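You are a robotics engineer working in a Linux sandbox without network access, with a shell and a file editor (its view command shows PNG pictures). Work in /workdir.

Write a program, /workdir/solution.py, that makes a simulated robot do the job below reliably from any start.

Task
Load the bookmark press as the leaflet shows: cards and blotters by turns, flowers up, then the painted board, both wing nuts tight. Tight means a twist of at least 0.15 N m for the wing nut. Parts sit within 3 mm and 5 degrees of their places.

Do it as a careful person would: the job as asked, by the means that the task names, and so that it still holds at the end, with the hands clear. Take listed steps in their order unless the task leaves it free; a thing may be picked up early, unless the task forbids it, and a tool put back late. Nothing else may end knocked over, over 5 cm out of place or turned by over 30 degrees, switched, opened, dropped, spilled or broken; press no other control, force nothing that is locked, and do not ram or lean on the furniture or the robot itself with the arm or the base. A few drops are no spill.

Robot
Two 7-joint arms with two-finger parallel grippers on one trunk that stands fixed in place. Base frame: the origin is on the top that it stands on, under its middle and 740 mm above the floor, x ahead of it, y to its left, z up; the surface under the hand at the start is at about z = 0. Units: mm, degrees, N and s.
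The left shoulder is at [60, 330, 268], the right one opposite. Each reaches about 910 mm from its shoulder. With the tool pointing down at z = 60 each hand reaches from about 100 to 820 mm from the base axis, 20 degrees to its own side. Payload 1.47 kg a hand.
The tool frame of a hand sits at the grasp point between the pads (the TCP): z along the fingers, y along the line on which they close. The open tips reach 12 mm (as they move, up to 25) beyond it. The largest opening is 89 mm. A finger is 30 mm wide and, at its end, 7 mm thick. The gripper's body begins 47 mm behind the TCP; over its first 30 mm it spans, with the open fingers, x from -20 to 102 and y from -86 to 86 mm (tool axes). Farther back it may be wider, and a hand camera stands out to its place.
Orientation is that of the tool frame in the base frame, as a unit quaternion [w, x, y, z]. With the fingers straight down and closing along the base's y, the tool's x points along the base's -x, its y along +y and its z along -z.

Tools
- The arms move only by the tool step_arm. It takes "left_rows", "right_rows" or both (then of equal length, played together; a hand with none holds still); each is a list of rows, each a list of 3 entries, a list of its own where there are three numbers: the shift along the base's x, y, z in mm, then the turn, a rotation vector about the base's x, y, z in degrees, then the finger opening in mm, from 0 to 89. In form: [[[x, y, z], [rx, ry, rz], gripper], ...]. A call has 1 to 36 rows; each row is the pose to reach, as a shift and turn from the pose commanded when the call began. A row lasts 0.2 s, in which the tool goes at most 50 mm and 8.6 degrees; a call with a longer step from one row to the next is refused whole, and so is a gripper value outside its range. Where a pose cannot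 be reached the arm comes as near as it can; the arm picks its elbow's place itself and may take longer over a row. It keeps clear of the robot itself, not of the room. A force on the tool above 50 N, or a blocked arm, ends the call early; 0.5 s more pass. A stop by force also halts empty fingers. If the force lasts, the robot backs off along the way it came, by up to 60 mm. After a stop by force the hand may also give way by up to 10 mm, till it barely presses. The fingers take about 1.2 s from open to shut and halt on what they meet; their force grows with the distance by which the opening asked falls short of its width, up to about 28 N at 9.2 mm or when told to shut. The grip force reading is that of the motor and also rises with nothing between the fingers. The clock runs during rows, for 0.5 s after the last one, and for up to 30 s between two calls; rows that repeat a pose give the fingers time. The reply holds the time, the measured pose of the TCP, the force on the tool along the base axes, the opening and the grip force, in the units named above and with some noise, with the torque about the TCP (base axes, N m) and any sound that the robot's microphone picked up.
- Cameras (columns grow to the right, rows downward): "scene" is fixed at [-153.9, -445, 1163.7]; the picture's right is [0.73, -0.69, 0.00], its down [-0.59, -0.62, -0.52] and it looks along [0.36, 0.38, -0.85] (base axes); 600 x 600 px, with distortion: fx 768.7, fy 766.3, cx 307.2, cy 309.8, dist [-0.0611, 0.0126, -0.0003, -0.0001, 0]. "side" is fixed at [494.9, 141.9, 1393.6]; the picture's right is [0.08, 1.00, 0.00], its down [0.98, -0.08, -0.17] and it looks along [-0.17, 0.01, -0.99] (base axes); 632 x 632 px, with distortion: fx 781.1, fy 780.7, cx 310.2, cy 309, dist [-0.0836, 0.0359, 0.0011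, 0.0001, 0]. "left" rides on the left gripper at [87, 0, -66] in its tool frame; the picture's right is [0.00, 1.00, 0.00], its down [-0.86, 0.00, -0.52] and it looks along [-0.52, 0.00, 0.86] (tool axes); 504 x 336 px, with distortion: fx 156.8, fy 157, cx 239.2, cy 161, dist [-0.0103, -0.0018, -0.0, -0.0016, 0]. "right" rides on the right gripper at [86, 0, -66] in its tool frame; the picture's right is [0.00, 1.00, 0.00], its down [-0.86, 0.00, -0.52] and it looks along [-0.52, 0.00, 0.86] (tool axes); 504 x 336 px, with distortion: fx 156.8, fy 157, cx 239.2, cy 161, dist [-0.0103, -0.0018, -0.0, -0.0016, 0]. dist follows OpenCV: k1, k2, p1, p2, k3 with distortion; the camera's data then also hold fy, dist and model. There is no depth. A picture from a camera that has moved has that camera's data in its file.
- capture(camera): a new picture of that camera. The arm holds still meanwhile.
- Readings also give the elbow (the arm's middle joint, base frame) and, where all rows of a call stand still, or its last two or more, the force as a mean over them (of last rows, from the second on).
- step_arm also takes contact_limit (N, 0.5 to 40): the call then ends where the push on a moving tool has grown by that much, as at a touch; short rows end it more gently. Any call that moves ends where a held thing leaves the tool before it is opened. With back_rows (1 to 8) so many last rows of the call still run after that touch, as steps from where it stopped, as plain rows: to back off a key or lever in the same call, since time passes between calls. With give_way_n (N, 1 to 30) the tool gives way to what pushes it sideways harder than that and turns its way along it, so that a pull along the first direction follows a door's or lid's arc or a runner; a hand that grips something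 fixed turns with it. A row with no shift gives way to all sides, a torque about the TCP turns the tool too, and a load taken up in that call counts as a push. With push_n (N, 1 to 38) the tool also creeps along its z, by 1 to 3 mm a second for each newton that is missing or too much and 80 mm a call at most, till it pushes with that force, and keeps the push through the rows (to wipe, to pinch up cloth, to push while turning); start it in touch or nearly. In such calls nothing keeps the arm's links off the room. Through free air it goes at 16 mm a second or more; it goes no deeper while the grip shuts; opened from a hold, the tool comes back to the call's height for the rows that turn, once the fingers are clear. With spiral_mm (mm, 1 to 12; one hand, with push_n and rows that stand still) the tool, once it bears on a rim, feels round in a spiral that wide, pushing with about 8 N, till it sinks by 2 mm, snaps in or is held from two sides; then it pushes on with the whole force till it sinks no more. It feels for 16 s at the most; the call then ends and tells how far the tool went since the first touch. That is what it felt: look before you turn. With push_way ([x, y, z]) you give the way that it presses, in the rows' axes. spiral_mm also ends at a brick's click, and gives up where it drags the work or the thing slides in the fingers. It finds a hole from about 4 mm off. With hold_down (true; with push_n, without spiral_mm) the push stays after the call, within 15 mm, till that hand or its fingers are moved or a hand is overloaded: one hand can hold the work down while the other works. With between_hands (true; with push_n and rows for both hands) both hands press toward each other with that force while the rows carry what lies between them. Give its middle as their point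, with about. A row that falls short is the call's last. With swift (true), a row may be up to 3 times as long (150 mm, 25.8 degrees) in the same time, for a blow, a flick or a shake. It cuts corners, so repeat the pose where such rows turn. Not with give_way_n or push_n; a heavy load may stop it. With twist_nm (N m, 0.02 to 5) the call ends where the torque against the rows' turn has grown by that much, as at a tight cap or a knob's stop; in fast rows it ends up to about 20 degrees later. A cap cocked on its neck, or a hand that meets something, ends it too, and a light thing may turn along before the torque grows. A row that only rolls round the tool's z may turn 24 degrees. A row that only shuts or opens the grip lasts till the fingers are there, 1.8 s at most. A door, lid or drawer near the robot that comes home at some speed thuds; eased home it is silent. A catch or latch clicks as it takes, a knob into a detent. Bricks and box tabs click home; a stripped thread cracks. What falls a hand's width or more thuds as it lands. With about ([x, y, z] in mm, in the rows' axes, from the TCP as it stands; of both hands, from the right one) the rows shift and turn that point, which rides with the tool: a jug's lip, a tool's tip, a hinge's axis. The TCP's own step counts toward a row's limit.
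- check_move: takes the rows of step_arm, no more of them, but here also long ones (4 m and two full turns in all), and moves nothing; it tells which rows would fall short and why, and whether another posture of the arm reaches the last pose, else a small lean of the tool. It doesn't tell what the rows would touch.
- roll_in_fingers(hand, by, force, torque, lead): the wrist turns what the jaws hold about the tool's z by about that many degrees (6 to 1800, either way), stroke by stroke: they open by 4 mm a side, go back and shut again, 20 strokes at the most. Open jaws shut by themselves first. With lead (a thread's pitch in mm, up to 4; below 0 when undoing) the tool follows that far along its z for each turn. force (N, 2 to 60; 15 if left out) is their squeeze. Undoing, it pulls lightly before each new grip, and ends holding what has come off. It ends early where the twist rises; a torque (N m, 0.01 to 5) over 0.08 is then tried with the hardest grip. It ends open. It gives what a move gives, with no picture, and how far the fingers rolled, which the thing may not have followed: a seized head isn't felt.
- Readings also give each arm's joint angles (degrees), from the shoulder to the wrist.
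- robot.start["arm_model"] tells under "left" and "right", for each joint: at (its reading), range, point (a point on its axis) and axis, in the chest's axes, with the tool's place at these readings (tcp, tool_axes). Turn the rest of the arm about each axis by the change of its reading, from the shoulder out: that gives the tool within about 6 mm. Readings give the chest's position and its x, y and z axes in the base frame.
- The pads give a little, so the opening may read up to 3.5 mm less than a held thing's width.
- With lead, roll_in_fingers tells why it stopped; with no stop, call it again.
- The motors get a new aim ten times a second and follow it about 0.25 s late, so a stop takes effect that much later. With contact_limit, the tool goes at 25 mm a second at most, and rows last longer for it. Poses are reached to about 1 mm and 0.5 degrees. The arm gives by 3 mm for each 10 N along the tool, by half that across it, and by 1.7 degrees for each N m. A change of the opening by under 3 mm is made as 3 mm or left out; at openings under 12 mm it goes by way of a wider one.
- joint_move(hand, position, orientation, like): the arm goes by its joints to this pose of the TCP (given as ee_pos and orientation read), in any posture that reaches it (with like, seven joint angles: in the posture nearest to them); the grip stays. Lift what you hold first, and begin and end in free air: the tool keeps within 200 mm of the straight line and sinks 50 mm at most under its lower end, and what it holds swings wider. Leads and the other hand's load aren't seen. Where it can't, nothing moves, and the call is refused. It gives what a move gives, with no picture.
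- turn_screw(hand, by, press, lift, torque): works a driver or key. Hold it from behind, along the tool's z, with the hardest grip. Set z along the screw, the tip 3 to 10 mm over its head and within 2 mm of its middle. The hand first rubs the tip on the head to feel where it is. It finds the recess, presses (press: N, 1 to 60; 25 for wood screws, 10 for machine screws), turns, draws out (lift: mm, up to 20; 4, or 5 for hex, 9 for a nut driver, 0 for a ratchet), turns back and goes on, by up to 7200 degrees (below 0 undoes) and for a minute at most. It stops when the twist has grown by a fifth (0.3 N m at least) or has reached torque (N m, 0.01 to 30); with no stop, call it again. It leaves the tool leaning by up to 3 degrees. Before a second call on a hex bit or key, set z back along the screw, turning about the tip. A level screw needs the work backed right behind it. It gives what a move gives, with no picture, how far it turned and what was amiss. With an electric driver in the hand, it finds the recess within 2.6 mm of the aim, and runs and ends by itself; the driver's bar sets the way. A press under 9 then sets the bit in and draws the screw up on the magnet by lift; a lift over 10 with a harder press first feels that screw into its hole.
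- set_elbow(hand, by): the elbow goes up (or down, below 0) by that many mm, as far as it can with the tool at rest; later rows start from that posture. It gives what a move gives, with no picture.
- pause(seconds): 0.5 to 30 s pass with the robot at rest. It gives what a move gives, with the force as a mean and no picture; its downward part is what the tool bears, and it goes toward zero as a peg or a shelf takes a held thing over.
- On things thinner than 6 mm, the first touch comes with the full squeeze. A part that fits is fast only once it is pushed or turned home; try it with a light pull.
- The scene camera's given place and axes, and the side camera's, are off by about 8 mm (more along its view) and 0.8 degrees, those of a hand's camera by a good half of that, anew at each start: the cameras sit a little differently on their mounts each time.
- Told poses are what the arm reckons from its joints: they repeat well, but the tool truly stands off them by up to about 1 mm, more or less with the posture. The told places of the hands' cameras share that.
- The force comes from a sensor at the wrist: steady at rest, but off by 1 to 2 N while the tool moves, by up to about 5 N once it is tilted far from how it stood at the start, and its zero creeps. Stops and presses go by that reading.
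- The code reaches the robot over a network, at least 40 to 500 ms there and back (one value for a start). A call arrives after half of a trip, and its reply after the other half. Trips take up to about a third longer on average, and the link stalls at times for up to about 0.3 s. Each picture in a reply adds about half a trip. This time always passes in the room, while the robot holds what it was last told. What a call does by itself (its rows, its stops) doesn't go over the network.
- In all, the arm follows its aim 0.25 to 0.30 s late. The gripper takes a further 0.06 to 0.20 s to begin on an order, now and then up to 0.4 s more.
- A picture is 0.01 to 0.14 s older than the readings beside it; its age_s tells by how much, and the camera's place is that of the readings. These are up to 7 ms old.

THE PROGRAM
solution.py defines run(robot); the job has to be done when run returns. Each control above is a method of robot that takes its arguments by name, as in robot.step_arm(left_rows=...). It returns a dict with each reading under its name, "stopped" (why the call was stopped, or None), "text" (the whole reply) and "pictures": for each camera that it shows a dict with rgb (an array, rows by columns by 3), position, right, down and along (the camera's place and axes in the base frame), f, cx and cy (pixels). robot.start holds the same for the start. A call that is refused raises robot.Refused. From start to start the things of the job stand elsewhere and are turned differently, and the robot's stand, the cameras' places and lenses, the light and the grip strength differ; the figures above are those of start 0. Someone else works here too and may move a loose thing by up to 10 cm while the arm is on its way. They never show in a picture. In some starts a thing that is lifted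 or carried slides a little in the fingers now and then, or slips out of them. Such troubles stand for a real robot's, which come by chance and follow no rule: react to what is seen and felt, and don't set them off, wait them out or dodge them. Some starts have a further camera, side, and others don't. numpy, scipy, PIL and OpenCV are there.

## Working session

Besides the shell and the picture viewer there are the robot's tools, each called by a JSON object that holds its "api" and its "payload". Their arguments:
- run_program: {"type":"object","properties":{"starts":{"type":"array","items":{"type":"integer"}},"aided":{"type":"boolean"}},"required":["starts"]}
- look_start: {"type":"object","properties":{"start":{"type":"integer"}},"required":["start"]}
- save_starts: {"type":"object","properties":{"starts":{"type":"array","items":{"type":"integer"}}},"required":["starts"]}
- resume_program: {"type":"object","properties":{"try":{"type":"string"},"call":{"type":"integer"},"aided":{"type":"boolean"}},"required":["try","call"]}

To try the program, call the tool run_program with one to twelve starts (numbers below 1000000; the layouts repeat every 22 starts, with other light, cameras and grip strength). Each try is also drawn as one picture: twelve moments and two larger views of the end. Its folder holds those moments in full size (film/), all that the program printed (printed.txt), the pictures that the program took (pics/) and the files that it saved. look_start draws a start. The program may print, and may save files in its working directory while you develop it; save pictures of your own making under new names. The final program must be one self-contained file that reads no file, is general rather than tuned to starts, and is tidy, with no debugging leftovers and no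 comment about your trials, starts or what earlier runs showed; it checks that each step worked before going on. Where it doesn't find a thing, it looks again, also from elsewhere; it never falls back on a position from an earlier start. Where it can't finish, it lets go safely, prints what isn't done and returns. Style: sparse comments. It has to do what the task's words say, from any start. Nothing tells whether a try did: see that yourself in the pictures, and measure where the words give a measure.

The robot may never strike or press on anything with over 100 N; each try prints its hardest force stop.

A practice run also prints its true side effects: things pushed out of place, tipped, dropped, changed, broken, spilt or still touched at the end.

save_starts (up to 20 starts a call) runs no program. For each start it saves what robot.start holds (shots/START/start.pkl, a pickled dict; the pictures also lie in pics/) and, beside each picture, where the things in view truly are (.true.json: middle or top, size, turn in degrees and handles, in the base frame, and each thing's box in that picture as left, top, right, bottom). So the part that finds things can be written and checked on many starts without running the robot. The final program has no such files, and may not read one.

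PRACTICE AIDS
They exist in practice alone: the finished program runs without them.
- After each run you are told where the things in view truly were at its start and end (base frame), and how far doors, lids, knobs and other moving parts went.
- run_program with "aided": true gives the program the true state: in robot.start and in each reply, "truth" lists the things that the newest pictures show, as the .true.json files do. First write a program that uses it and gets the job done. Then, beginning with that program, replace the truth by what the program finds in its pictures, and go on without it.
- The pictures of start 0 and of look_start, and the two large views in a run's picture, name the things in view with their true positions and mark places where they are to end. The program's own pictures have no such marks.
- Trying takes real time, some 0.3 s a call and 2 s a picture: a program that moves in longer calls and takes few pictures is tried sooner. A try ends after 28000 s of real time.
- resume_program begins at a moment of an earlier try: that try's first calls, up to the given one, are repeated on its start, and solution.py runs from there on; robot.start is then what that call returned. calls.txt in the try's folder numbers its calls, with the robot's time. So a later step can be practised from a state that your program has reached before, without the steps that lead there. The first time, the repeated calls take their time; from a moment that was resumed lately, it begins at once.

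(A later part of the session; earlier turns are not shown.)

{"api": "run_program", "payload": {"starts": [0,4,5,6,18,20], "aided": true}}

```text
start 0: the program ran to its end; ended at 531 s after 366 calls; force stops 0; side effects: none; picture: runs/019_start0/film.png
truly, at the start (base frame, mm): press base middle [313.0, 151.0, 25.0], turned -97.0 degrees; corrugated card middle [217.0, 442.0, 20.0], turned -90.0 degrees; daisy blotter middle [294.0, -108.0, 19.0], turned -90.0 degrees; corrugated card middle [303.0, 442.0, 20.0], turned -90.0 degrees; fern blotter middle [380.0, -108.0, 20.0], turned -90.0 degrees; corrugated card middle [389.0, 442.0, 20.0], turned -90.0 degrees; painted board middle [440.0, -132.0, 25.0], turned 71.0 degrees; wing nut middle [147.0, 35.0, 5.0], turned 45.0 degrees; wing nut middle [217.0, -220.0, 12.0], turned -166.0 degrees; blotter tray middle [356.0, -108.0, 9.0], turned -90.0 degrees; bookmark press leaflet middle [624.0, 150.0, 133.0], turned -90.0 degrees
truly, at the end (base frame, mm): press base middle [313.0, 151.0, 25.0], turned -97.0 degrees; corrugated card middle [217.0, 442.0, 20.0], turned -90.0 degrees; daisy blotter middle [600.0, -240.0, 1.0], turned -90.0 degrees; corrugated card middle [303.0, 442.0, 20.0], turned -90.0 degrees; fern blotter middle [380.0, -108.0, 19.0], turned -90.0 degrees; corrugated card middle [321.0, 150.0, 44.0], turned -94.0 degrees; painted board middle [440.0, -360.0, 6.0], turned 180.0 degrees; wing nut middle [147.0, 35.0, 5.0], turned 45.0 degrees; wing nut middle [217.0, -220.0, 12.0], turned -166.0 degrees; card tray middle [303.0, 442.0, 9.0], turned -90.0 degrees
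Looking again: the card slipped out.
Looking again: the card does not lie still.
Looking again: the left hand finds no way there.
Looking again: the left hand finds no way there.
Looking again: the left hand finds no way there.
Looking again: the left hand finds no way there.
Looking again: the left hand finds no way there.
Stopped: the left hand finds no way there. Not done: layer 1 (card), layer 2 (daisy), layer 3 (card), layer 4 (fern), layer 5 (card), layer 6 (board), the first wing nut, the second wing nut.

start 4: the program ran to its end; ended at 360 s after 203 calls; force stops 0; side effects: press daisies is still touched; picture: runs/019_start4/film.png
truly, at the start (base frame, mm): press base middle [406.0, 124.0, 25.0], turned 168.0 degrees; corrugated card middle [241.0, 348.0, 20.0], turned -77.0 degrees; daisy blotter middle [293.0, -130.0, 19.0], turned -90.0 degrees; corrugated card middle [324.0, 367.0, 20.0], turned -77.0 degrees; fern blotter middle [379.0, -130.0, 19.0], turned -90.0 degrees; corrugated card middle [408.0, 386.0, 20.0], turned -77.0 degrees; painted board middle [434.0, -154.0, 26.0], turned 0.0 degrees; wing nut middle [141.0, -26.0, 5.0], turned -119.0 degrees; wing nut middle [114.0, -143.0, 5.0], turned -69.0 degrees; bookmark press leaflet middle [629.0, 131.0, 133.0], turned -89.0 degrees; blotter tray middle [355.0, -130.0, 9.0], turned -90.0 degrees; card tray middle [324.0, 367.0, 9.0], turned -77.0 degrees
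truly, at the end (base frame, mm): press base middle [406.0, 124.0, 25.0], turned 168.0 degrees; corrugated card middle [241.0, 348.0, 20.0], turned -77.0 degrees; daisy blotter middle [288.0, -486.0, 214.0], turned 120.0 degrees; corrugated card middle [324.0, 367.0, 20.0], turned -77.0 degrees; fern blotter middle [379.0, -130.0, 19.0], turned -90.0 degrees; corrugated card middle [408.0, 386.0, 20.0], turned -77.0 degrees; painted board middle [440.0, -359.0, 6.0], turned 0.0 degrees; wing nut middle [141.0, -26.0, 5.0], turned -119.0 degrees; wing nut middle [114.0, -143.0, 5.0], turned -69.0 degrees; card tray middle [324.0, 367.0, 9.0], turned -77.0 degrees; blotter tray middle [355.0, -130.0, 9.0], turned -90.0 degrees
Looking again: it found no way there; nothing moved.
Looking again: the right hand finds no way there.
Looking again: the right hand finds no way there.
Looking again: the right hand finds no way there.
Looking again: the right hand finds no way there.
Looking again: the right hand finds no way there.
Looking again: the right hand finds no way there.
Stopped: the right hand finds no way there. Not done: thin, layer 1 (card), layer 2 (daisy), layer 3 (card), layer 4 (fern), layer 5 (card), layer 6 (board), the first wing nut, the second wing nut.
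Could not clear a hand: the right hand finds no way there.

start 5: the program ran to its end; ended at 1730 s after 1214 calls; force stops 0; side effects: none; picture: runs/019_start5/film.png
truly, at the start (base frame, mm): press base middle [72.0, 130.0, 25.0], turned 1.0 degrees; corrugated card middle [210.0, 468.0, 20.0], turned -95.0 degrees; daisy blotter middle [243.0, -80.0, 19.0], turned -90.0 degrees; corrugated card middle [296.0, 461.0, 20.0], turned -95.0 degrees; fern blotter middle [329.0, -80.0, 19.0], turned -90.0 degrees; corrugated card middle [381.0, 454.0, 20.0], turned -95.0 degrees; painted board middle [416.0, -134.0, 25.0], turned 162.0 degrees; wing nut middle [200.0, 61.0, 9.0], turned -16.0 degrees; wing nut middle [37.0, -142.0, 5.0], turned -144.0 degrees; bookmark press leaflet middle [574.0, 200.0, 133.0], turned -90.0 degrees; blotter tray middle [305.0, -80.0, 9.0], turned -90.0 degrees
truly, at the end (base frame, mm): press base middle [75.0, 129.0, 25.0], turned 1.0 degrees; corrugated card middle [76.0, 129.0, 29.0], turned -179.0 degrees; daisy blotter middle [75.0, 128.0, 19.0], turned 1.0 degrees; corrugated card middle [75.0, 128.0, 22.0], turned -179.0 degrees; fern blotter middle [76.0, 128.0, 25.0], turned 1.0 degrees; corrugated card middle [76.0, 129.0, 16.0], turned -179.0 degrees; painted board middle [76.0, 128.0, 37.0], turned -179.0 degrees; wing nut middle [154.0, 83.0, 10.0], turned 38.0 degrees; wing nut middle [341.0, -301.0, 10.0], turned -45.0 degrees; card tray middle [296.0, 461.0, 9.0], turned -95.0 degrees
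Looking again: the right hand finds no way there.
Looking again: the right hand finds no way there.
Looking again: the right hand finds no way there.
Looking again: the right hand finds no way there.
Looking again: the right hand finds no way there.
Looking again: the right hand finds no way there.
Looking again: the right hand finds no way there.
Stopped: the right hand finds no way there. Not done: the first wing nut, the second wing nut.

start 6: the program ran to its end; ended at 481 s after 343 calls; force stops 0; side effects: none; picture: runs/019_start6/film.png
truly, at the start (base frame, mm): press base middle [121.0, 191.0, 25.0], turned 21.0 degrees; corrugated card middle [242.0, 451.0, 20.0], turned -87.0 degrees; daisy blotter middle [293.0, -130.0, 19.0], turned -90.0 degrees; corrugated card middle [327.0, 455.0, 20.0], turned -87.0 degrees; fern blotter middle [379.0, -131.0, 25.0], turned -90.0 degrees; corrugated card middle [413.0, 459.0, 20.0], turned -87.0 degrees; painted board middle [450.0, -189.0, 24.0], turned -122.0 degrees; wing nut middle [131.0, -95.0, 5.0], turned 78.0 degrees; wing nut middle [63.0, -100.0, 5.0], turned 176.0 degrees; bookmark press leaflet middle [628.0, 168.0, 133.0], turned -91.0 degrees; blotter tray middle [355.0, -130.0, 9.0], turned -90.0 degrees; card tray middle [327.0, 455.0, 9.0], turned -87.0 degrees
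truly, at the end (base frame, mm): press base middle [121.0, 191.0, 25.0], turned 21.0 degrees; corrugated card middle [242.0, 451.0, 20.0], turned -87.0 degrees; daisy blotter middle [293.0, -130.0, 19.0], turned -90.0 degrees; corrugated card middle [327.0, 455.0, 20.0], turned -87.0 degrees; fern blotter middle [379.0, -131.0, 25.0], turned -90.0 degrees; corrugated card middle [413.0, 459.0, 20.0], turned -87.0 degrees; painted board middle [450.0, -189.0, 24.0], turned -122.0 degrees; wing nut middle [131.0, -95.0, 5.0], turned 78.0 degrees; wing nut middle [63.0, -100.0, 5.0], turned 176.0 degrees; card tray middle [327.0, 455.0, 9.0], turned -87.0 degrees; blotter tray middle [355.0, -130.0, 9.0], turned -90.0 degrees
Looking again: the base is out of reach.
Looking again: the base is out of reach.
Looking again: the base is out of reach.
Looking again: the base is out of reach.
Looking again: the base is out of reach.
Looking again: the base is out of reach.
Looking again: the base is out of reach.
Stopped: the base is out of reach. Not done: finding the press and making room for the hands, taking the painted board off the blotters, thin, layer 1 (card), layer 2 (daisy), layer 3 (card), layer 4 (fern), layer 5 (card), layer 6 (board), the first wing nut, the second wing nut.

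start 18: the program ran to its end; ended at 727 s after 525 calls; force stops 1, the hardest at 50 N; side effects: none; picture: runs/019_start18/film.png
truly, at the start (base frame, mm): press base middle [349.0, -154.0, 25.0], turned 91.0 degrees; corrugated card middle [186.0, 107.0, 20.0], turned -84.0 degrees; daisy blotter middle [271.0, -471.0, 19.0], turned -89.0 degrees; corrugated card middle [272.0, 117.0, 20.0], turned -84.0 degrees; fern blotter middle [357.0, -470.0, 24.0], turned -89.0 degrees; corrugated card middle [357.0, 127.0, 20.0], turned -84.0 degrees; painted board middle [412.0, -542.0, 24.0], turned 84.0 degrees; wing nut middle [211.0, -443.0, 11.0], turned -77.0 degrees; wing nut middle [218.0, -620.0, 9.0], turned -57.0 degrees; bookmark press leaflet middle [618.0, -201.0, 133.0], turned -93.0 degrees; card tray middle [272.0, 117.0, 9.0], turned -84.0 degrees
truly, at the end (base frame, mm): press base middle [349.0, -154.0, 25.0], turned 91.0 degrees; corrugated card middle [186.0, 107.0, 20.0], turned -84.0 degrees; daisy blotter middle [441.0, 241.0, 10.0], turned -59.0 degrees; corrugated card middle [272.0, 117.0, 20.0], turned -84.0 degrees; fern blotter middle [357.0, -469.0, 19.0], turned -89.0 degrees; corrugated card middle [357.0, 127.0, 20.0], turned -84.0 degrees; painted board middle [160.0, -140.0, 6.0], turned -165.0 degrees; wing nut middle [211.0, -443.0, 11.0], turned -77.0 degrees; wing nut middle [218.0, -620.0, 9.0], turned -57.0 degrees; blotter tray middle [333.0, -470.0, 9.0], turned -89.0 degrees
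Looking again: the right hand did not arrive (stopped in row 14 (right hand): the held thing left the tool; the commanded pose is now the measured one).
Looking again: the right hand did not arrive (stopped in row 4 (right hand): the held thing left the tool; the commanded pose is now the measured one).
Looking again: the right hand did not arrive (stopped in row 8 (right hand): the held thing left the tool; the commanded pose is now the measured one).
Looking again: the right hand did not arrive (out of reach).
Looking again: the right hand did not arrive (out of reach).
Looking again: the right hand did not arrive (out of reach).
Looking again: the right hand did not arrive (out of reach).
Stopped: the right hand did not arrive (out of reach). Not done: thin, layer 1 (card), layer 2 (daisy), layer 3 (card), layer 4 (fern), layer 5 (card), layer 6 (board), the first wing nut, the second wing nut.

start 20: the program ran to its end; ended at 303 s after 242 calls; force stops 0; side effects: none; picture: runs/019_start20/film.png
truly, at the start (base frame, mm): press base middle [289.0, 62.0, 25.0], turned 15.0 degrees; corrugated card middle [223.0, 298.0, 20.0], turned -87.0 degrees; daisy blotter middle [293.0, -230.0, 19.0], turned -90.0 degrees; corrugated card middle [309.0, 302.0, 20.0], turned -87.0 degrees; fern blotter middle [379.0, -230.0, 19.0], turned -90.0 degrees; corrugated card middle [395.0, 305.0, 20.0], turned -87.0 degrees; painted board middle [427.0, -243.0, 26.0], turned 77.0 degrees; wing nut middle [35.0, -84.0, 5.0], turned -103.0 degrees; wing nut middle [123.0, -255.0, 5.0], turned 8.0 degrees; bookmark press leaflet middle [627.0, 62.0, 133.0], turned -91.0 degrees; blotter tray middle [355.0, -230.0, 9.0], turned -90.0 degrees
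truly, at the end (base frame, mm): press base middle [289.0, 62.0, 25.0], turned 15.0 degrees; corrugated card middle [223.0, 298.0, 20.0], turned -87.0 degrees; daisy blotter middle [380.0, -459.0, 1.0], turned 0.0 degrees; corrugated card middle [309.0, 302.0, 20.0], turned -87.0 degrees; fern blotter middle [379.0, -230.0, 19.0], turned -90.0 degrees; corrugated card middle [395.0, 305.0, 20.0], turned -87.0 degrees; painted board middle [600.0, -340.0, 6.0], turned 90.0 degrees; wing nut middle [35.0, -84.0, 5.0], turned -103.0 degrees; wing nut middle [123.0, -255.0, 5.0], turned 8.0 degrees; blotter tray middle [355.0, -230.0, 9.0], turned -90.0 degrees; card tray middle [309.0, 302.0, 9.0], turned -87.0 degrees
Looking again: the right hand finds no way there.
Looking again: the left hand finds no way there.
Looking again: the left hand finds no way there.
Looking again: the left hand finds no way there.
Looking again: the left hand finds no way there.
Looking again: the left hand finds no way there.
Looking again: the left hand finds no way there.
Stopped: the left hand finds no way there. Not done: layer 1 (card), layer 2 (daisy), layer 3 (card), layer 4 (fern), layer 5 (card), layer 6 (board), the first wing nut, the second wing nut.
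```

```bash
cd /workdir && wc -l dev/src/*.py && cat dev/src/a_core.py dev/src/e_room.py dev/src/f_arm.py
```

```text
  107 dev/src/a_core.py
  113 dev/src/b_shot.py
  168 dev/src/c_sheet.py
  149 dev/src/d_nut.py
   62 dev/src/e_room.py
  265 dev/src/f_arm.py
  357 dev/src/g_job.py
  213 dev/src/h_nuts.py
   18 dev/src/z_run.py
 1452 total
"""Loads the bookmark press: card, daisies, card, fern, card, painted board, two wing nuts.

A pose is x, y, z, yaw, pitch, roll. A sheet's frame sits on its top face, a nut's under its hub.
A hand's frame sits at the TCP with z up the wrist and the camera on the side of -x.
"""
from contextlib import suppress
from functools import cached_property, partial

import cv2
import numpy as np
from scipy import ndimage, optimize
from scipy.spatial.transform import Rotation

STACK = ("base", "card", "daisy", "card", "fern", "card", "board")
THICKNESS = {"base": 14.0, "card": 4.0, "daisy": 2.5, "fern": 2.5, "board": 10.0}
HALF_LENGTH, HALF_WIDTH = 100.0, 28.0
HOLE_X, HOLE_RADIUS = 82.0, 3.9
BOLT_TOP = 51.0
RAIL_TOP, RIM_TOP, TRAY_FLOOR = 18.0, 12.0, 6.0
PAD_HALF = 15.5
LENS = np.array([-87.0, 0.0, 66.0])
UP = np.array([0.0, 0.0, 1.0])
DOWNWARD = np.diag([-1.0, 1.0, -1.0])


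class Trouble(Exception):
    """A step did not work out."""


# ---------------------------------------------------------------- geometry

def wrap(angle, period=360.0):
    return (angle + period / 2) % period - period / 2


def length(v):
    return np.linalg.norm(v, axis=-1)


def unit(v):
    return v / np.maximum(length(v)[..., None], 1e-9)


def heading(angle):
    a = np.radians(angle)
    return np.stack([np.cos(a), np.sin(a), np.zeros_like(a)], -1)


def bearing(v):
    return np.degrees(np.arctan2(v[..., 1], v[..., 0]))


def grid(*axes):
    return np.stack(np.meshgrid(*axes, indexing="ij"), -1).reshape(-1, len(axes)).astype(float)


def offset(x=0.0, y=0.0, z=0.0, yaw=0.0, pitch=0.0, roll=0.0):
    return np.stack(np.broadcast_arrays(x, y, z, yaw, pitch, roll), -1).astype(float)


def axes_of(pose):
    angles = np.moveaxis(np.radians(pose[..., 3:]), -1, 0)
    (ca, cb, cc), (sa, sb, sc) = np.cos(angles), np.sin(angles)
    return np.stack([ca * cb, ca * sb * sc - sa * cc, ca * sb * cc + sa * sc,
                     sa * cb, sa * sb * sc + ca * cc, sa * sb * cc - ca * sc,
                     -sb, cb * sc, cb * cc], -1).reshape(pose.shape[:-1] + (3, 3))


def pose_of(position, axes):
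    angles = [np.arctan2(axes[..., 1, 0], axes[..., 0, 0]), -np.arcsin(np.clip(axes[..., 2, 0], -1, 1)),
              np.arctan2(axes[..., 2, 1], axes[..., 2, 2])]
    return np.concatenate([position, np.degrees(np.stack(angles, -1))], -1)


def to_world(pose, points):
    return np.asarray(points, float) @ axes_of(pose).swapaxes(-1, -2) + pose[..., None, :3]


def to_local(pose, points):
    return (points - pose[..., None, :3]) @ axes_of(pose)


def compose(pose, inner):
    return pose_of(to_world(pose, inner[..., None, :3])[..., 0, :], axes_of(pose) @ axes_of(inner))


def relative(pose, other):
    return pose_of(to_local(pose, other[..., None, :3])[..., 0, :], axes_of(pose).swapaxes(-1, -2) @ axes_of(other))


def inverse(pose):
    return relative(pose, offset())


def segment_distance(points, a, b):
    share = np.clip(((points - a) * (b - a)).sum(-1) / np.maximum(((b - a) ** 2).sum(-1), 1e-9), 0, 1)
    return length(points - a - share[..., None] * (b - a))


def sheet_distance(pose, points):
    """How far points lie outside a sheet's outline."""
    return (np.abs(to_local(pose, points)[..., :2]) - [HALF_LENGTH, HALF_WIDTH]).max(-1)


def tip_reach(gap):
    """How far the finger tips stand beyond the TCP."""
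    return np.interp(gap, [0, 14, 25, 36, 46, 56, 70, 80, 89], [24.3, 25.1, 25.1, 24.5, 23.4, 21.8, 18.7, 15.7, 12.3])


# ---------------------------------------------------------------- the room

LEAFLET_HALF_WIDTH, LEAFLET_DEPTH, LEAFLET_HEIGHT = 210.0, 190.0, 270.0
WALL_GAP = 250.0
MAP_LOW, MAP_HIGH = (-60, -780), (720, 780)


class Room:
    """The table, and what the arms have to keep clear of. Until it is seen, the worst is assumed."""

    def __init__(self, start):
        shoulders = [np.add(start["arm_model"][side]["point"][0], start["chest position"]) for side in ("left", "right")]
        self.pillars = np.vstack([np.zeros(3)] + shoulders) * [1, 1, 0]
        self.wall = min(-640.0, start["right_ee_pos"][1] - 140)
        self.sides = (-390.0, 390.0)
        self.leaflet_foot, self.leaflet_middle, self.leaflet_half = 460.0, 0.0, 1000.0
        self.press = None
        self.points = cells(MAP_LOW, MAP_HIGH, 4)
        self.bare = np.zeros(self.points.shape[:2], bool)

    def learn(self, shots):
        seen = mosaic(shots, self.points)
        xs, ys = self.points[:, 0, 0], self.points[0, :, 1]
        top = seen[(xs > 0) & (xs < 400)][..., [TABLE, TRAY]].sum(-1).mean(0)
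        parts = ndimage.label(ndimage.grey_closing(top, 9) > 0.15)[0]
        self.sides = tuple(ys[parts == parts[np.abs(ys).argmin()]][[0, -1]])
        self.wall = min(self.wall, max(self.sides[0], -640) - WALL_GAP)

        paper = ndimage.uniform_filter(seen[..., GREY], (10, int(LEAFLET_HALF_WIDTH / 2)))
        step = (np.roll(paper, -5, 0) - np.roll(paper, 5, 0)) * ((xs > 400) & (xs < 630))[:, None]
        if step.max() > 0.4:
            self.leaflet_foot, self.leaflet_middle, _ = self.points[np.unravel_index(step.argmax(), step.shape)]
            self.leaflet_half = LEAFLET_HALF_WIDTH + 10
        self.bare = (seen[..., TABLE] > 0.6) & self.on_table(self.points)
        dbg('room', self.sides, self.wall, self.leaflet_foot, self.leaflet_middle, step.max())

    def on_table(self, points):
        x, y = points[..., 0], points[..., 1]
        beside_leaflet = np.abs(y - self.leaflet_middle) > self.leaflet_half
        return ((y > self.sides[0] + 10) & (y < self.sides[1] - 10) & (x > -40)
                & (x < self.leaflet_foot - 15 + beside_leaflet * (LEAFLET_DEPTH - 15))
                & (length(points[..., None, :2] - self.pillars[:, :2]).min(-1) > 72))

    def free_radius(self, points, taken):
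        """How far the bare table reaches round each point."""
        free = self.bare.copy()
        for pose, is_sheet in taken:
            free &= sheet_distance(pose, self.points) > 0 if is_sheet else length(self.points[..., :2] - pose[:2]) > 24
        radius = 4 * ndimage.distance_transform_edt(free).astype(np.float32)
        return sample(radius, ((points[..., :2] - MAP_LOW) / 4)[..., ::-1])

    def clearance(self, points):
        x, y, z = np.moveaxis(points, -1, 0)
        leaflet = np.maximum.reduce([0.85 * (self.leaflet_foot - 10 - x) + 0.52 * z, z - LEAFLET_HEIGHT,
                                     np.abs(y - self.leaflet_middle) - self.leaflet_half])
        post, *columns = self.pillars
        return np.minimum.reduce([leaflet, self.leaflet_foot + LEAFLET_DEPTH - 20 - x, y - self.wall,
                                  segment_distance(points, post, post + 120 * UP) - 42,
                                  segment_distance(points, post + [-30, 0, 140], post + [-200, 0, 750]) - 35]
                                 + [segment_distance(points, foot, foot + 268 * UP) - 60 for foot in columns])


# ---------------------------------------------------------------- the arms

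# x, y, z and radius in the hand's frame
HAND_BALLS = np.array([[0, 0, -6, 20], [0, 55, 0, 20], [0, -55, 0, 20], [0, 58, 65, 24], [0, -58, 65, 24],
                       [0, 0, 90, 42], [-92, 0, 75, 25], [0, 0, 170, 45], [0, 0, 247, 50]], float)
SHEET_BALLS = np.array([[80, 0, -15, 34], [-80, 0, -15, 34]], float)
# the elbow may seem to pass its end, since the robot then swings it aside
JOINT_RESERVE = np.array([5, 3, 5, -5, 5, 5, 8])
CRUISE = 105.0
WIDE_OPEN = 89.0
REST = {"left": offset(170, 570, 235, -140), "right": offset(290, -490, 235, 120)}


class Linkage:
    """Kinematics of one arm, for many joint sets at once."""

    def __init__(self, model, chest):
        self.at = np.array(model["at"], float)
        self.low, self.high = np.array(model["range"], float).T
        self.axis = unit(np.array(model["axis"], float))
        self.point = np.array(list(model["point"]) + [model["tcp"]], float) + chest
        self.hand = np.array(model["tool_axes"], float).T @ DOWNWARD
        self.shoulder = self.point[0]
        self.cross = np.array([np.cross(np.eye(3), a) for a in self.axis])

    def forward(self, joints):
        """Places of the joints and the TCP, axes of the joints, axes of the hand."""
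        angle = np.radians(joints - self.at)[:, :, None, None]
        own = np.eye(3) + np.sin(angle) * self.cross + (1 - np.cos(angle)) * (self.cross @ self.cross)
        frame = np.eye(3)
        places, axes = [np.tile(self.shoulder, (len(joints), 1))], []
        for k in range(7):
            frame = frame @ own[:, k]
            axes.append(frame @ self.axis[k])
            places.append(places[-1] + frame @ (self.point[k + 1] - self.point[k]))
        return np.stack(places, 1), np.stack(axes, 1), frame @ self.hand

    def follow(self, joints, poses, rounds):
        """Moves the joints by the least amount to the poses."""
        goal = axes_of(poses)
        for _ in range(rounds):
            places, axes, hand = self.forward(joints)
            error = np.hstack([(poses[:, :3] - places[:, 7]) / 300, np.cross(hand, goal, axis=1).sum(2) / 2])
            jacobian = np.concatenate([np.cross(axes, places[:, 7:] - places[:, :7]) / 300, axes], 2)
            normal = jacobian.swapaxes(1, 2) @ jacobian + 1e-3 * np.eye(6)
            step = np.degrees(jacobian @ np.linalg.solve(normal, error[:, :, None]))[:, :, 0]
            joints = joints + step / np.maximum(1, np.abs(step).max(1, keepdims=True) / 25)
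        return joints

    def natural(self, poses):
        """Joints for the poses with the elbow up."""
        azimuth = bearing(poses[:, :3] + 200 * axes_of(poses)[:, :, 2] - self.shoulder)
        joints = np.tile([0.0, -15, 0, 130, 0, 65, 0], (len(poses), 1))
        joints[:, 0] = azimuth * np.sign(self.axis[0, 2])
        joints[:, 6] = wrap(poses[:, 3] - azimuth - 180) * -np.sign(self.axis[0, 2])
        joints = self.follow(joints, poses, 8)
        joints[:, 6] = wrap(joints[:, 6])
        return joints


def between(poses, step, turn=7.5):
    """The poses along straight lines through the given ones, without the first."""
    parts = []
    for a, b in zip(poses, poses[1:]):
        count = np.ceil(max(length(b[:3] - a[:3]) / step, length(b[3:] - a[3:]) / turn))
        parts.extend(np.linspace(a, b, int(count) + 1)[1:])
    return np.array(parts or poses[-1:])


def rows_for(start, poses, gap):
    turns = Rotation.from_matrix(axes_of(poses) @ axes_of(start).T).as_rotvec(degrees=True)
    turns -= 360 * unit(turns) * (np.abs(poses[:, 3:4] - start[3] - turns[:, 2:]) > 180)
    return [[shift, turn, float(gap)] for shift, turn in zip((poses - start)[:, :3].tolist(), turns.tolist())]


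class Arm:
    def __init__(self, robot, side, room):
        self.robot, self.side, self.room = robot, side, room
        self.sign = 1 if side == "left" else -1
        self.links = Linkage(robot.start["arm_model"][side], robot.start["chest position"])
        self.rest = REST[side]
        self.rest_joints = self.links.natural(self.rest[None])[0]
        places = self.links.forward(self.rest_joints[None])[0][0]
        self.resting_balls = np.c_[places[[0, 3, 4, 6, 7]], [112, 95, 85, 115, 90]]
        self.other, self.setbacks = None, 0
        self.sag, self.idle_twist = np.zeros(3), 0.0
        self.mount, self.gains, self.calibrated = np.zeros(6), np.ones(3, np.float32), False
        self.asked_gap, self.load, self.held = WIDE_OPEN, None, None
        self.note(robot.start)

    def note(self, reply):
        w, x, y, z = reply[self.side + "_orientation"]
        self.pose = pose_of(np.array(reply[self.side + "_ee_pos"], float),
                            Rotation.from_quat([x, y, z, w]).as_matrix() @ DOWNWARD)
        self.aim = self.pose
        self.joints = np.array(reply[self.side + "_joint angles"], float)
        self.gap = reply[self.side + "_finger_gap"]
        self.force, self.twist = np.array(reply[self.side + "_ft_force"]), reply[self.side + "_moment"][2]

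    def play(self, rows, **options):
        """One call of step_arm. Rows count from the commanded pose, so that is kept track of as the aim."""
        shift, turn, _ = rows[-1]
        aim = pose_of(self.aim[:3] + shift, Rotation.from_rotvec(turn, degrees=True).as_matrix() @ axes_of(self.aim))
        reply = self.robot.step_arm(**{self.side + "_rows": rows}, **options)
        self.note(reply)
        miss = relative(aim, self.pose)
        if not reply["stopped"] and "push_n" in options:
            self.aim = np.r_[aim[:2], self.pose[2] - 0.4 * self.force[2], aim[3:]]
        elif not reply["stopped"] and length(miss) < 2.5:
            self.aim = compose(aim, 0.2 * miss * np.repeat([any(shift), length(turn) > 1e-6], 3))
        dbg(' ', self.side[0], reply['time_s'], self.pose, self.gap, reply[self.side + '_ft_force'], self.twist, options or '', (reply['stopped'] or '')[:100], [k for k in reply if 'reach' in k or 'sound' in k or 'heard' in k] or '')
        return reply["stopped"]

    def unwrapped(self, pose):
        return np.r_[pose[:3], self.aim[3] + wrap(pose[3] - self.aim[3]), pose[4:]]

    def run(self, poses, **options):
        """Plays the poses, one a row; tells why it was stopped, if it was."""
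        start = self.aim
        for part in np.array_split(poses, np.ceil(len(poses) / 23)):
            stopped = self.play(rows_for(start, part, self.asked_gap), **options)
            if stopped:
                return stopped
            start = part[-1]
        return None

    def follow(self, poses):
        stopped = self.run(poses)
        miss = relative(poses[-1], self.pose)
        if stopped or length(miss[:3]) > 8 or length(miss[3:]) > 4:
            raise Trouble(f"the {self.side} hand did not arrive ({stopped or 'out of reach'})")

    def move(self, pose, step=45):
        self.follow(between([self.aim, self.unwrapped(pose)], step))

    def rise(self, by, step=45):
        self.move(self.aim + offset(z=by), step)

    def sink(self, z, step=2.0, limit=3):
        """Goes straight down to the height; tells whether it touched something on the way."""
        goal = np.r_[self.aim[:2], z, self.aim[3:]]
        return bool(self.run(between([self.aim, goal], step), contact_limit=limit))

    def grip(self, gap):
        if gap != self.asked_gap or abs(gap - self.gap) > 3:
            self.asked_gap = gap
            self.run(self.aim[None])

    def shoot(self):
        picture = self.robot.capture(camera=self.side)["pictures"][self.side]
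        dbg('shot', keep(picture, self))
        return Shot(picture, self.gains, self.mount, self.pose, self.gap, self.room.pillars)

    def margin(self, joints, poses, with_sheet):
        """How far the arm stays from obstacles and the ends of its joints, in about mm."""
        places, _, hand = self.links.forward(joints)
        balls = np.vstack([HAND_BALLS, SHEET_BALLS]) if with_sheet else HAND_BALLS
        elbow, wrist = places[:, 3:4], places[:, 4:5]
        centres = np.concatenate([to_world(poses, balls[:, :3]), wrist, (wrist + elbow) / 2, elbow], 1)
        radii = np.r_[balls[:, 3], 55, 55, 75]
        others = self.other.resting_balls
        clear = np.minimum(self.room.clearance(centres), (length(centres[:, :, None] - others[:, :3]) - others[:, 3]).min(2))
        if self.room.press is not None:
            at_work = sheet_distance(self.room.press, poses[:, None, :3]) < 0
            off_press = np.maximum(sheet_distance(self.room.press, centres), centres[..., 2] - BOLT_TOP - 12)
            off_press[:, len(HAND_BALLS):len(balls)] += 15
            clear = np.minimum(clear, off_press + 1000 * at_work)
        slack = np.minimum(joints - self.links.low, self.links.high - joints) - JOINT_RESERVE
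        missed = (length(places[:, 7] - poses[:, :3]) > 3) | (np.abs(hand - axes_of(poses)).max((1, 2)) > 0.03)
        return np.minimum.reduce([(clear - radii).min(1), (slack * [1, 1, 1, 3, 1, 1, 1]).min(1),
                                  joints[:, 3] - 30]) - 1000 * missed

    def strain(self, poses, with_sheet=False):
        """A cost for each pose that grows near obstacles, and is infinite where the arm can't go."""
        flat = poses.reshape(-1, 6)
        margin = self.margin(self.links.natural(flat), flat, with_sheet)
        return np.where(margin > 0, np.exp(-np.abs(margin) / 12), np.inf).reshape(poses.shape[:-1])

    def route(self, goal, above, insist=False):
        """Poses that lead to just above the goal, from where it can be reached; or None."""
        paths = []
        near = self.unwrapped(goal)
        for end in (near, near - offset(yaw=360 * np.sign(near[3] - self.aim[3]))):
            first, last = (p + offset(z=max(0, CRUISE - p[2])) for p in (self.aim, end + offset(z=above)))
            out, back = (offset(330, p[1], p[2] + 30, p[3]) for p in (first, last))
            for vias in ([], [out], [back], [out, back]):
                paths.append(between([self.aim, first, *vias, last, end + offset(z=above)], 45))
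        paths.sort(key=len)
        whole = [np.vstack([path, path[-1] - offset(z=above)]) for path in paths]
        joints = np.tile(self.joints, (len(paths), 1))
        with_sheet = self.load in THICKNESS
        worst = np.zeros(len(paths))
        for k in range(len(whole[-1])):
            poses = np.array([path[min(k, len(path) - 1)] for path in whole])
            joints = self.links.follow(joints, poses, 3)
            worst = np.minimum(worst, self.margin(joints, poses, with_sheet))
        order = np.argsort(np.ceil(-worst / 4), kind="stable")
        for k in order[worst[order] > min(0, self.margin(self.joints[None], self.pose[None], with_sheet)[0]) - 10]:
            checked = whole[k][np.abs(whole[k][:, 3] - self.aim[3]) < 320]
            rows = rows_for(self.aim, checked[::-(len(checked) // 36 + 1)][::-1], self.asked_gap)
            if f"{self.side} hand would fall short" not in self.robot.check_move(**{self.side + "_rows": rows}):
                return paths[k]
        dbg('no route', self.side, goal, worst)
        return paths[order[0]] if insist else None

    def approach(self, goals, costs=0, above=0):
        """Goes to, or to just above, the cheapest of the goals that it can reach; tells which."""
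        self.other.park()
        way = length(goals[:, :3] - self.pose[:3]) / 1500 + np.abs(wrap(goals[:, 3] - self.pose[3])) / 600
        costs = costs + way + self.strain(goals, self.load in THICKNESS)
        for _ in range(2):
            left = costs.copy()
            for _ in range(min(8, np.isfinite(costs).sum())):
                k = left.argmin()
                path = self.route(goals[k], above)
                if path is not None:
                    self.follow(path)
                    return k
                left += 2 * (length(relative(goals[k], goals)) < 25)
                left[k] = np.inf
            self.park()
        self.setbacks, self.other.setbacks = 2, 0
        raise Trouble(f"the {self.side} hand finds no way there")

    def park(self):
        if length(relative(self.rest, self.pose)) > 10:
            self.run(self.route(self.rest, 0, insist=True))
        if np.abs(self.joints - self.rest_joints).max() > 25:
            x, y, z, w = Rotation.from_matrix(axes_of(self.rest) @ DOWNWARD).as_quat().tolist()
            dbg('reset', self.side, self.joints)
            self.note(self.robot.joint_move(hand=self.side, position=self.rest[:3].tolist(), orientation=[w, x, y, z],
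                                            like=self.rest_joints.tolist()))

    def views(self, points, count, heights, pitches=(0,), yaw=None, turning=0.0):
        """Pictures of the points from different sides, near the yaw if one is given."""
        self.grip(WIDE_OPEN)
        middle = points.mean(0)
        span = np.arange(-150, 151, 25) if np.ptp(points, axis=0).max() > 100 else np.arange(-90, 91, 18)
        x, y, z, turn, pitch = grid(span, span, heights, np.arange(0, 360, 20), pitches).T
        hands = offset(middle[0] + x, middle[1] + y, z, turn + (yaw or 0), pitch)
        hands[:, :2] -= (axes_of(hands) @ LENS)[:, :2]
        eyes = to_world(hands, LENS[None])
        local = to_local(hands, points)
        ahead, aside, up = np.moveaxis(local - LENS, -1, 0)
        unseen = (ahead < 0.17 * up) | (np.abs(aside) > 0.6 * ahead - up) | hidden_by_hand(local, self.gap)
        for pillar in self.room.pillars:
            unseen |= segment_distance(pillar[:2], eyes[..., :2], points[:, :2]) < 62
        sight = unit(eyes[:, 0] - middle)
        costs = 8 * unseen.mean(1) + length(eyes - points).mean(1) / 150 + 3 * (1 - sight[:, 2])
        if yaw is not None:
            costs += np.abs(wrap(turn)) / 50
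        if self.room.press is not None:
            costs[(z < 105) & (sheet_distance(self.room.press, hands[:, :3]) < 60)] = np.inf
        order = np.argsort(costs)[:2500]
        order = order[np.isfinite(self.strain(hands[order]))][:900]
        hands, sight, unseen, costs = hands[order], sight[order], unseen[order], costs[order]
        shots = []
        for _ in range(count):
            k = self.approach(hands, costs)
            shots.append(self.shoot())
            costs += 1.5 * np.exp(-(length(sight - sight[k]) / 0.45) ** 2) + 12 * (unseen & unseen[k]).mean(1)
            costs += turning * np.exp(-(wrap(hands[:, 3] - hands[k, 3]) / 60) ** 2)
        return shots
```

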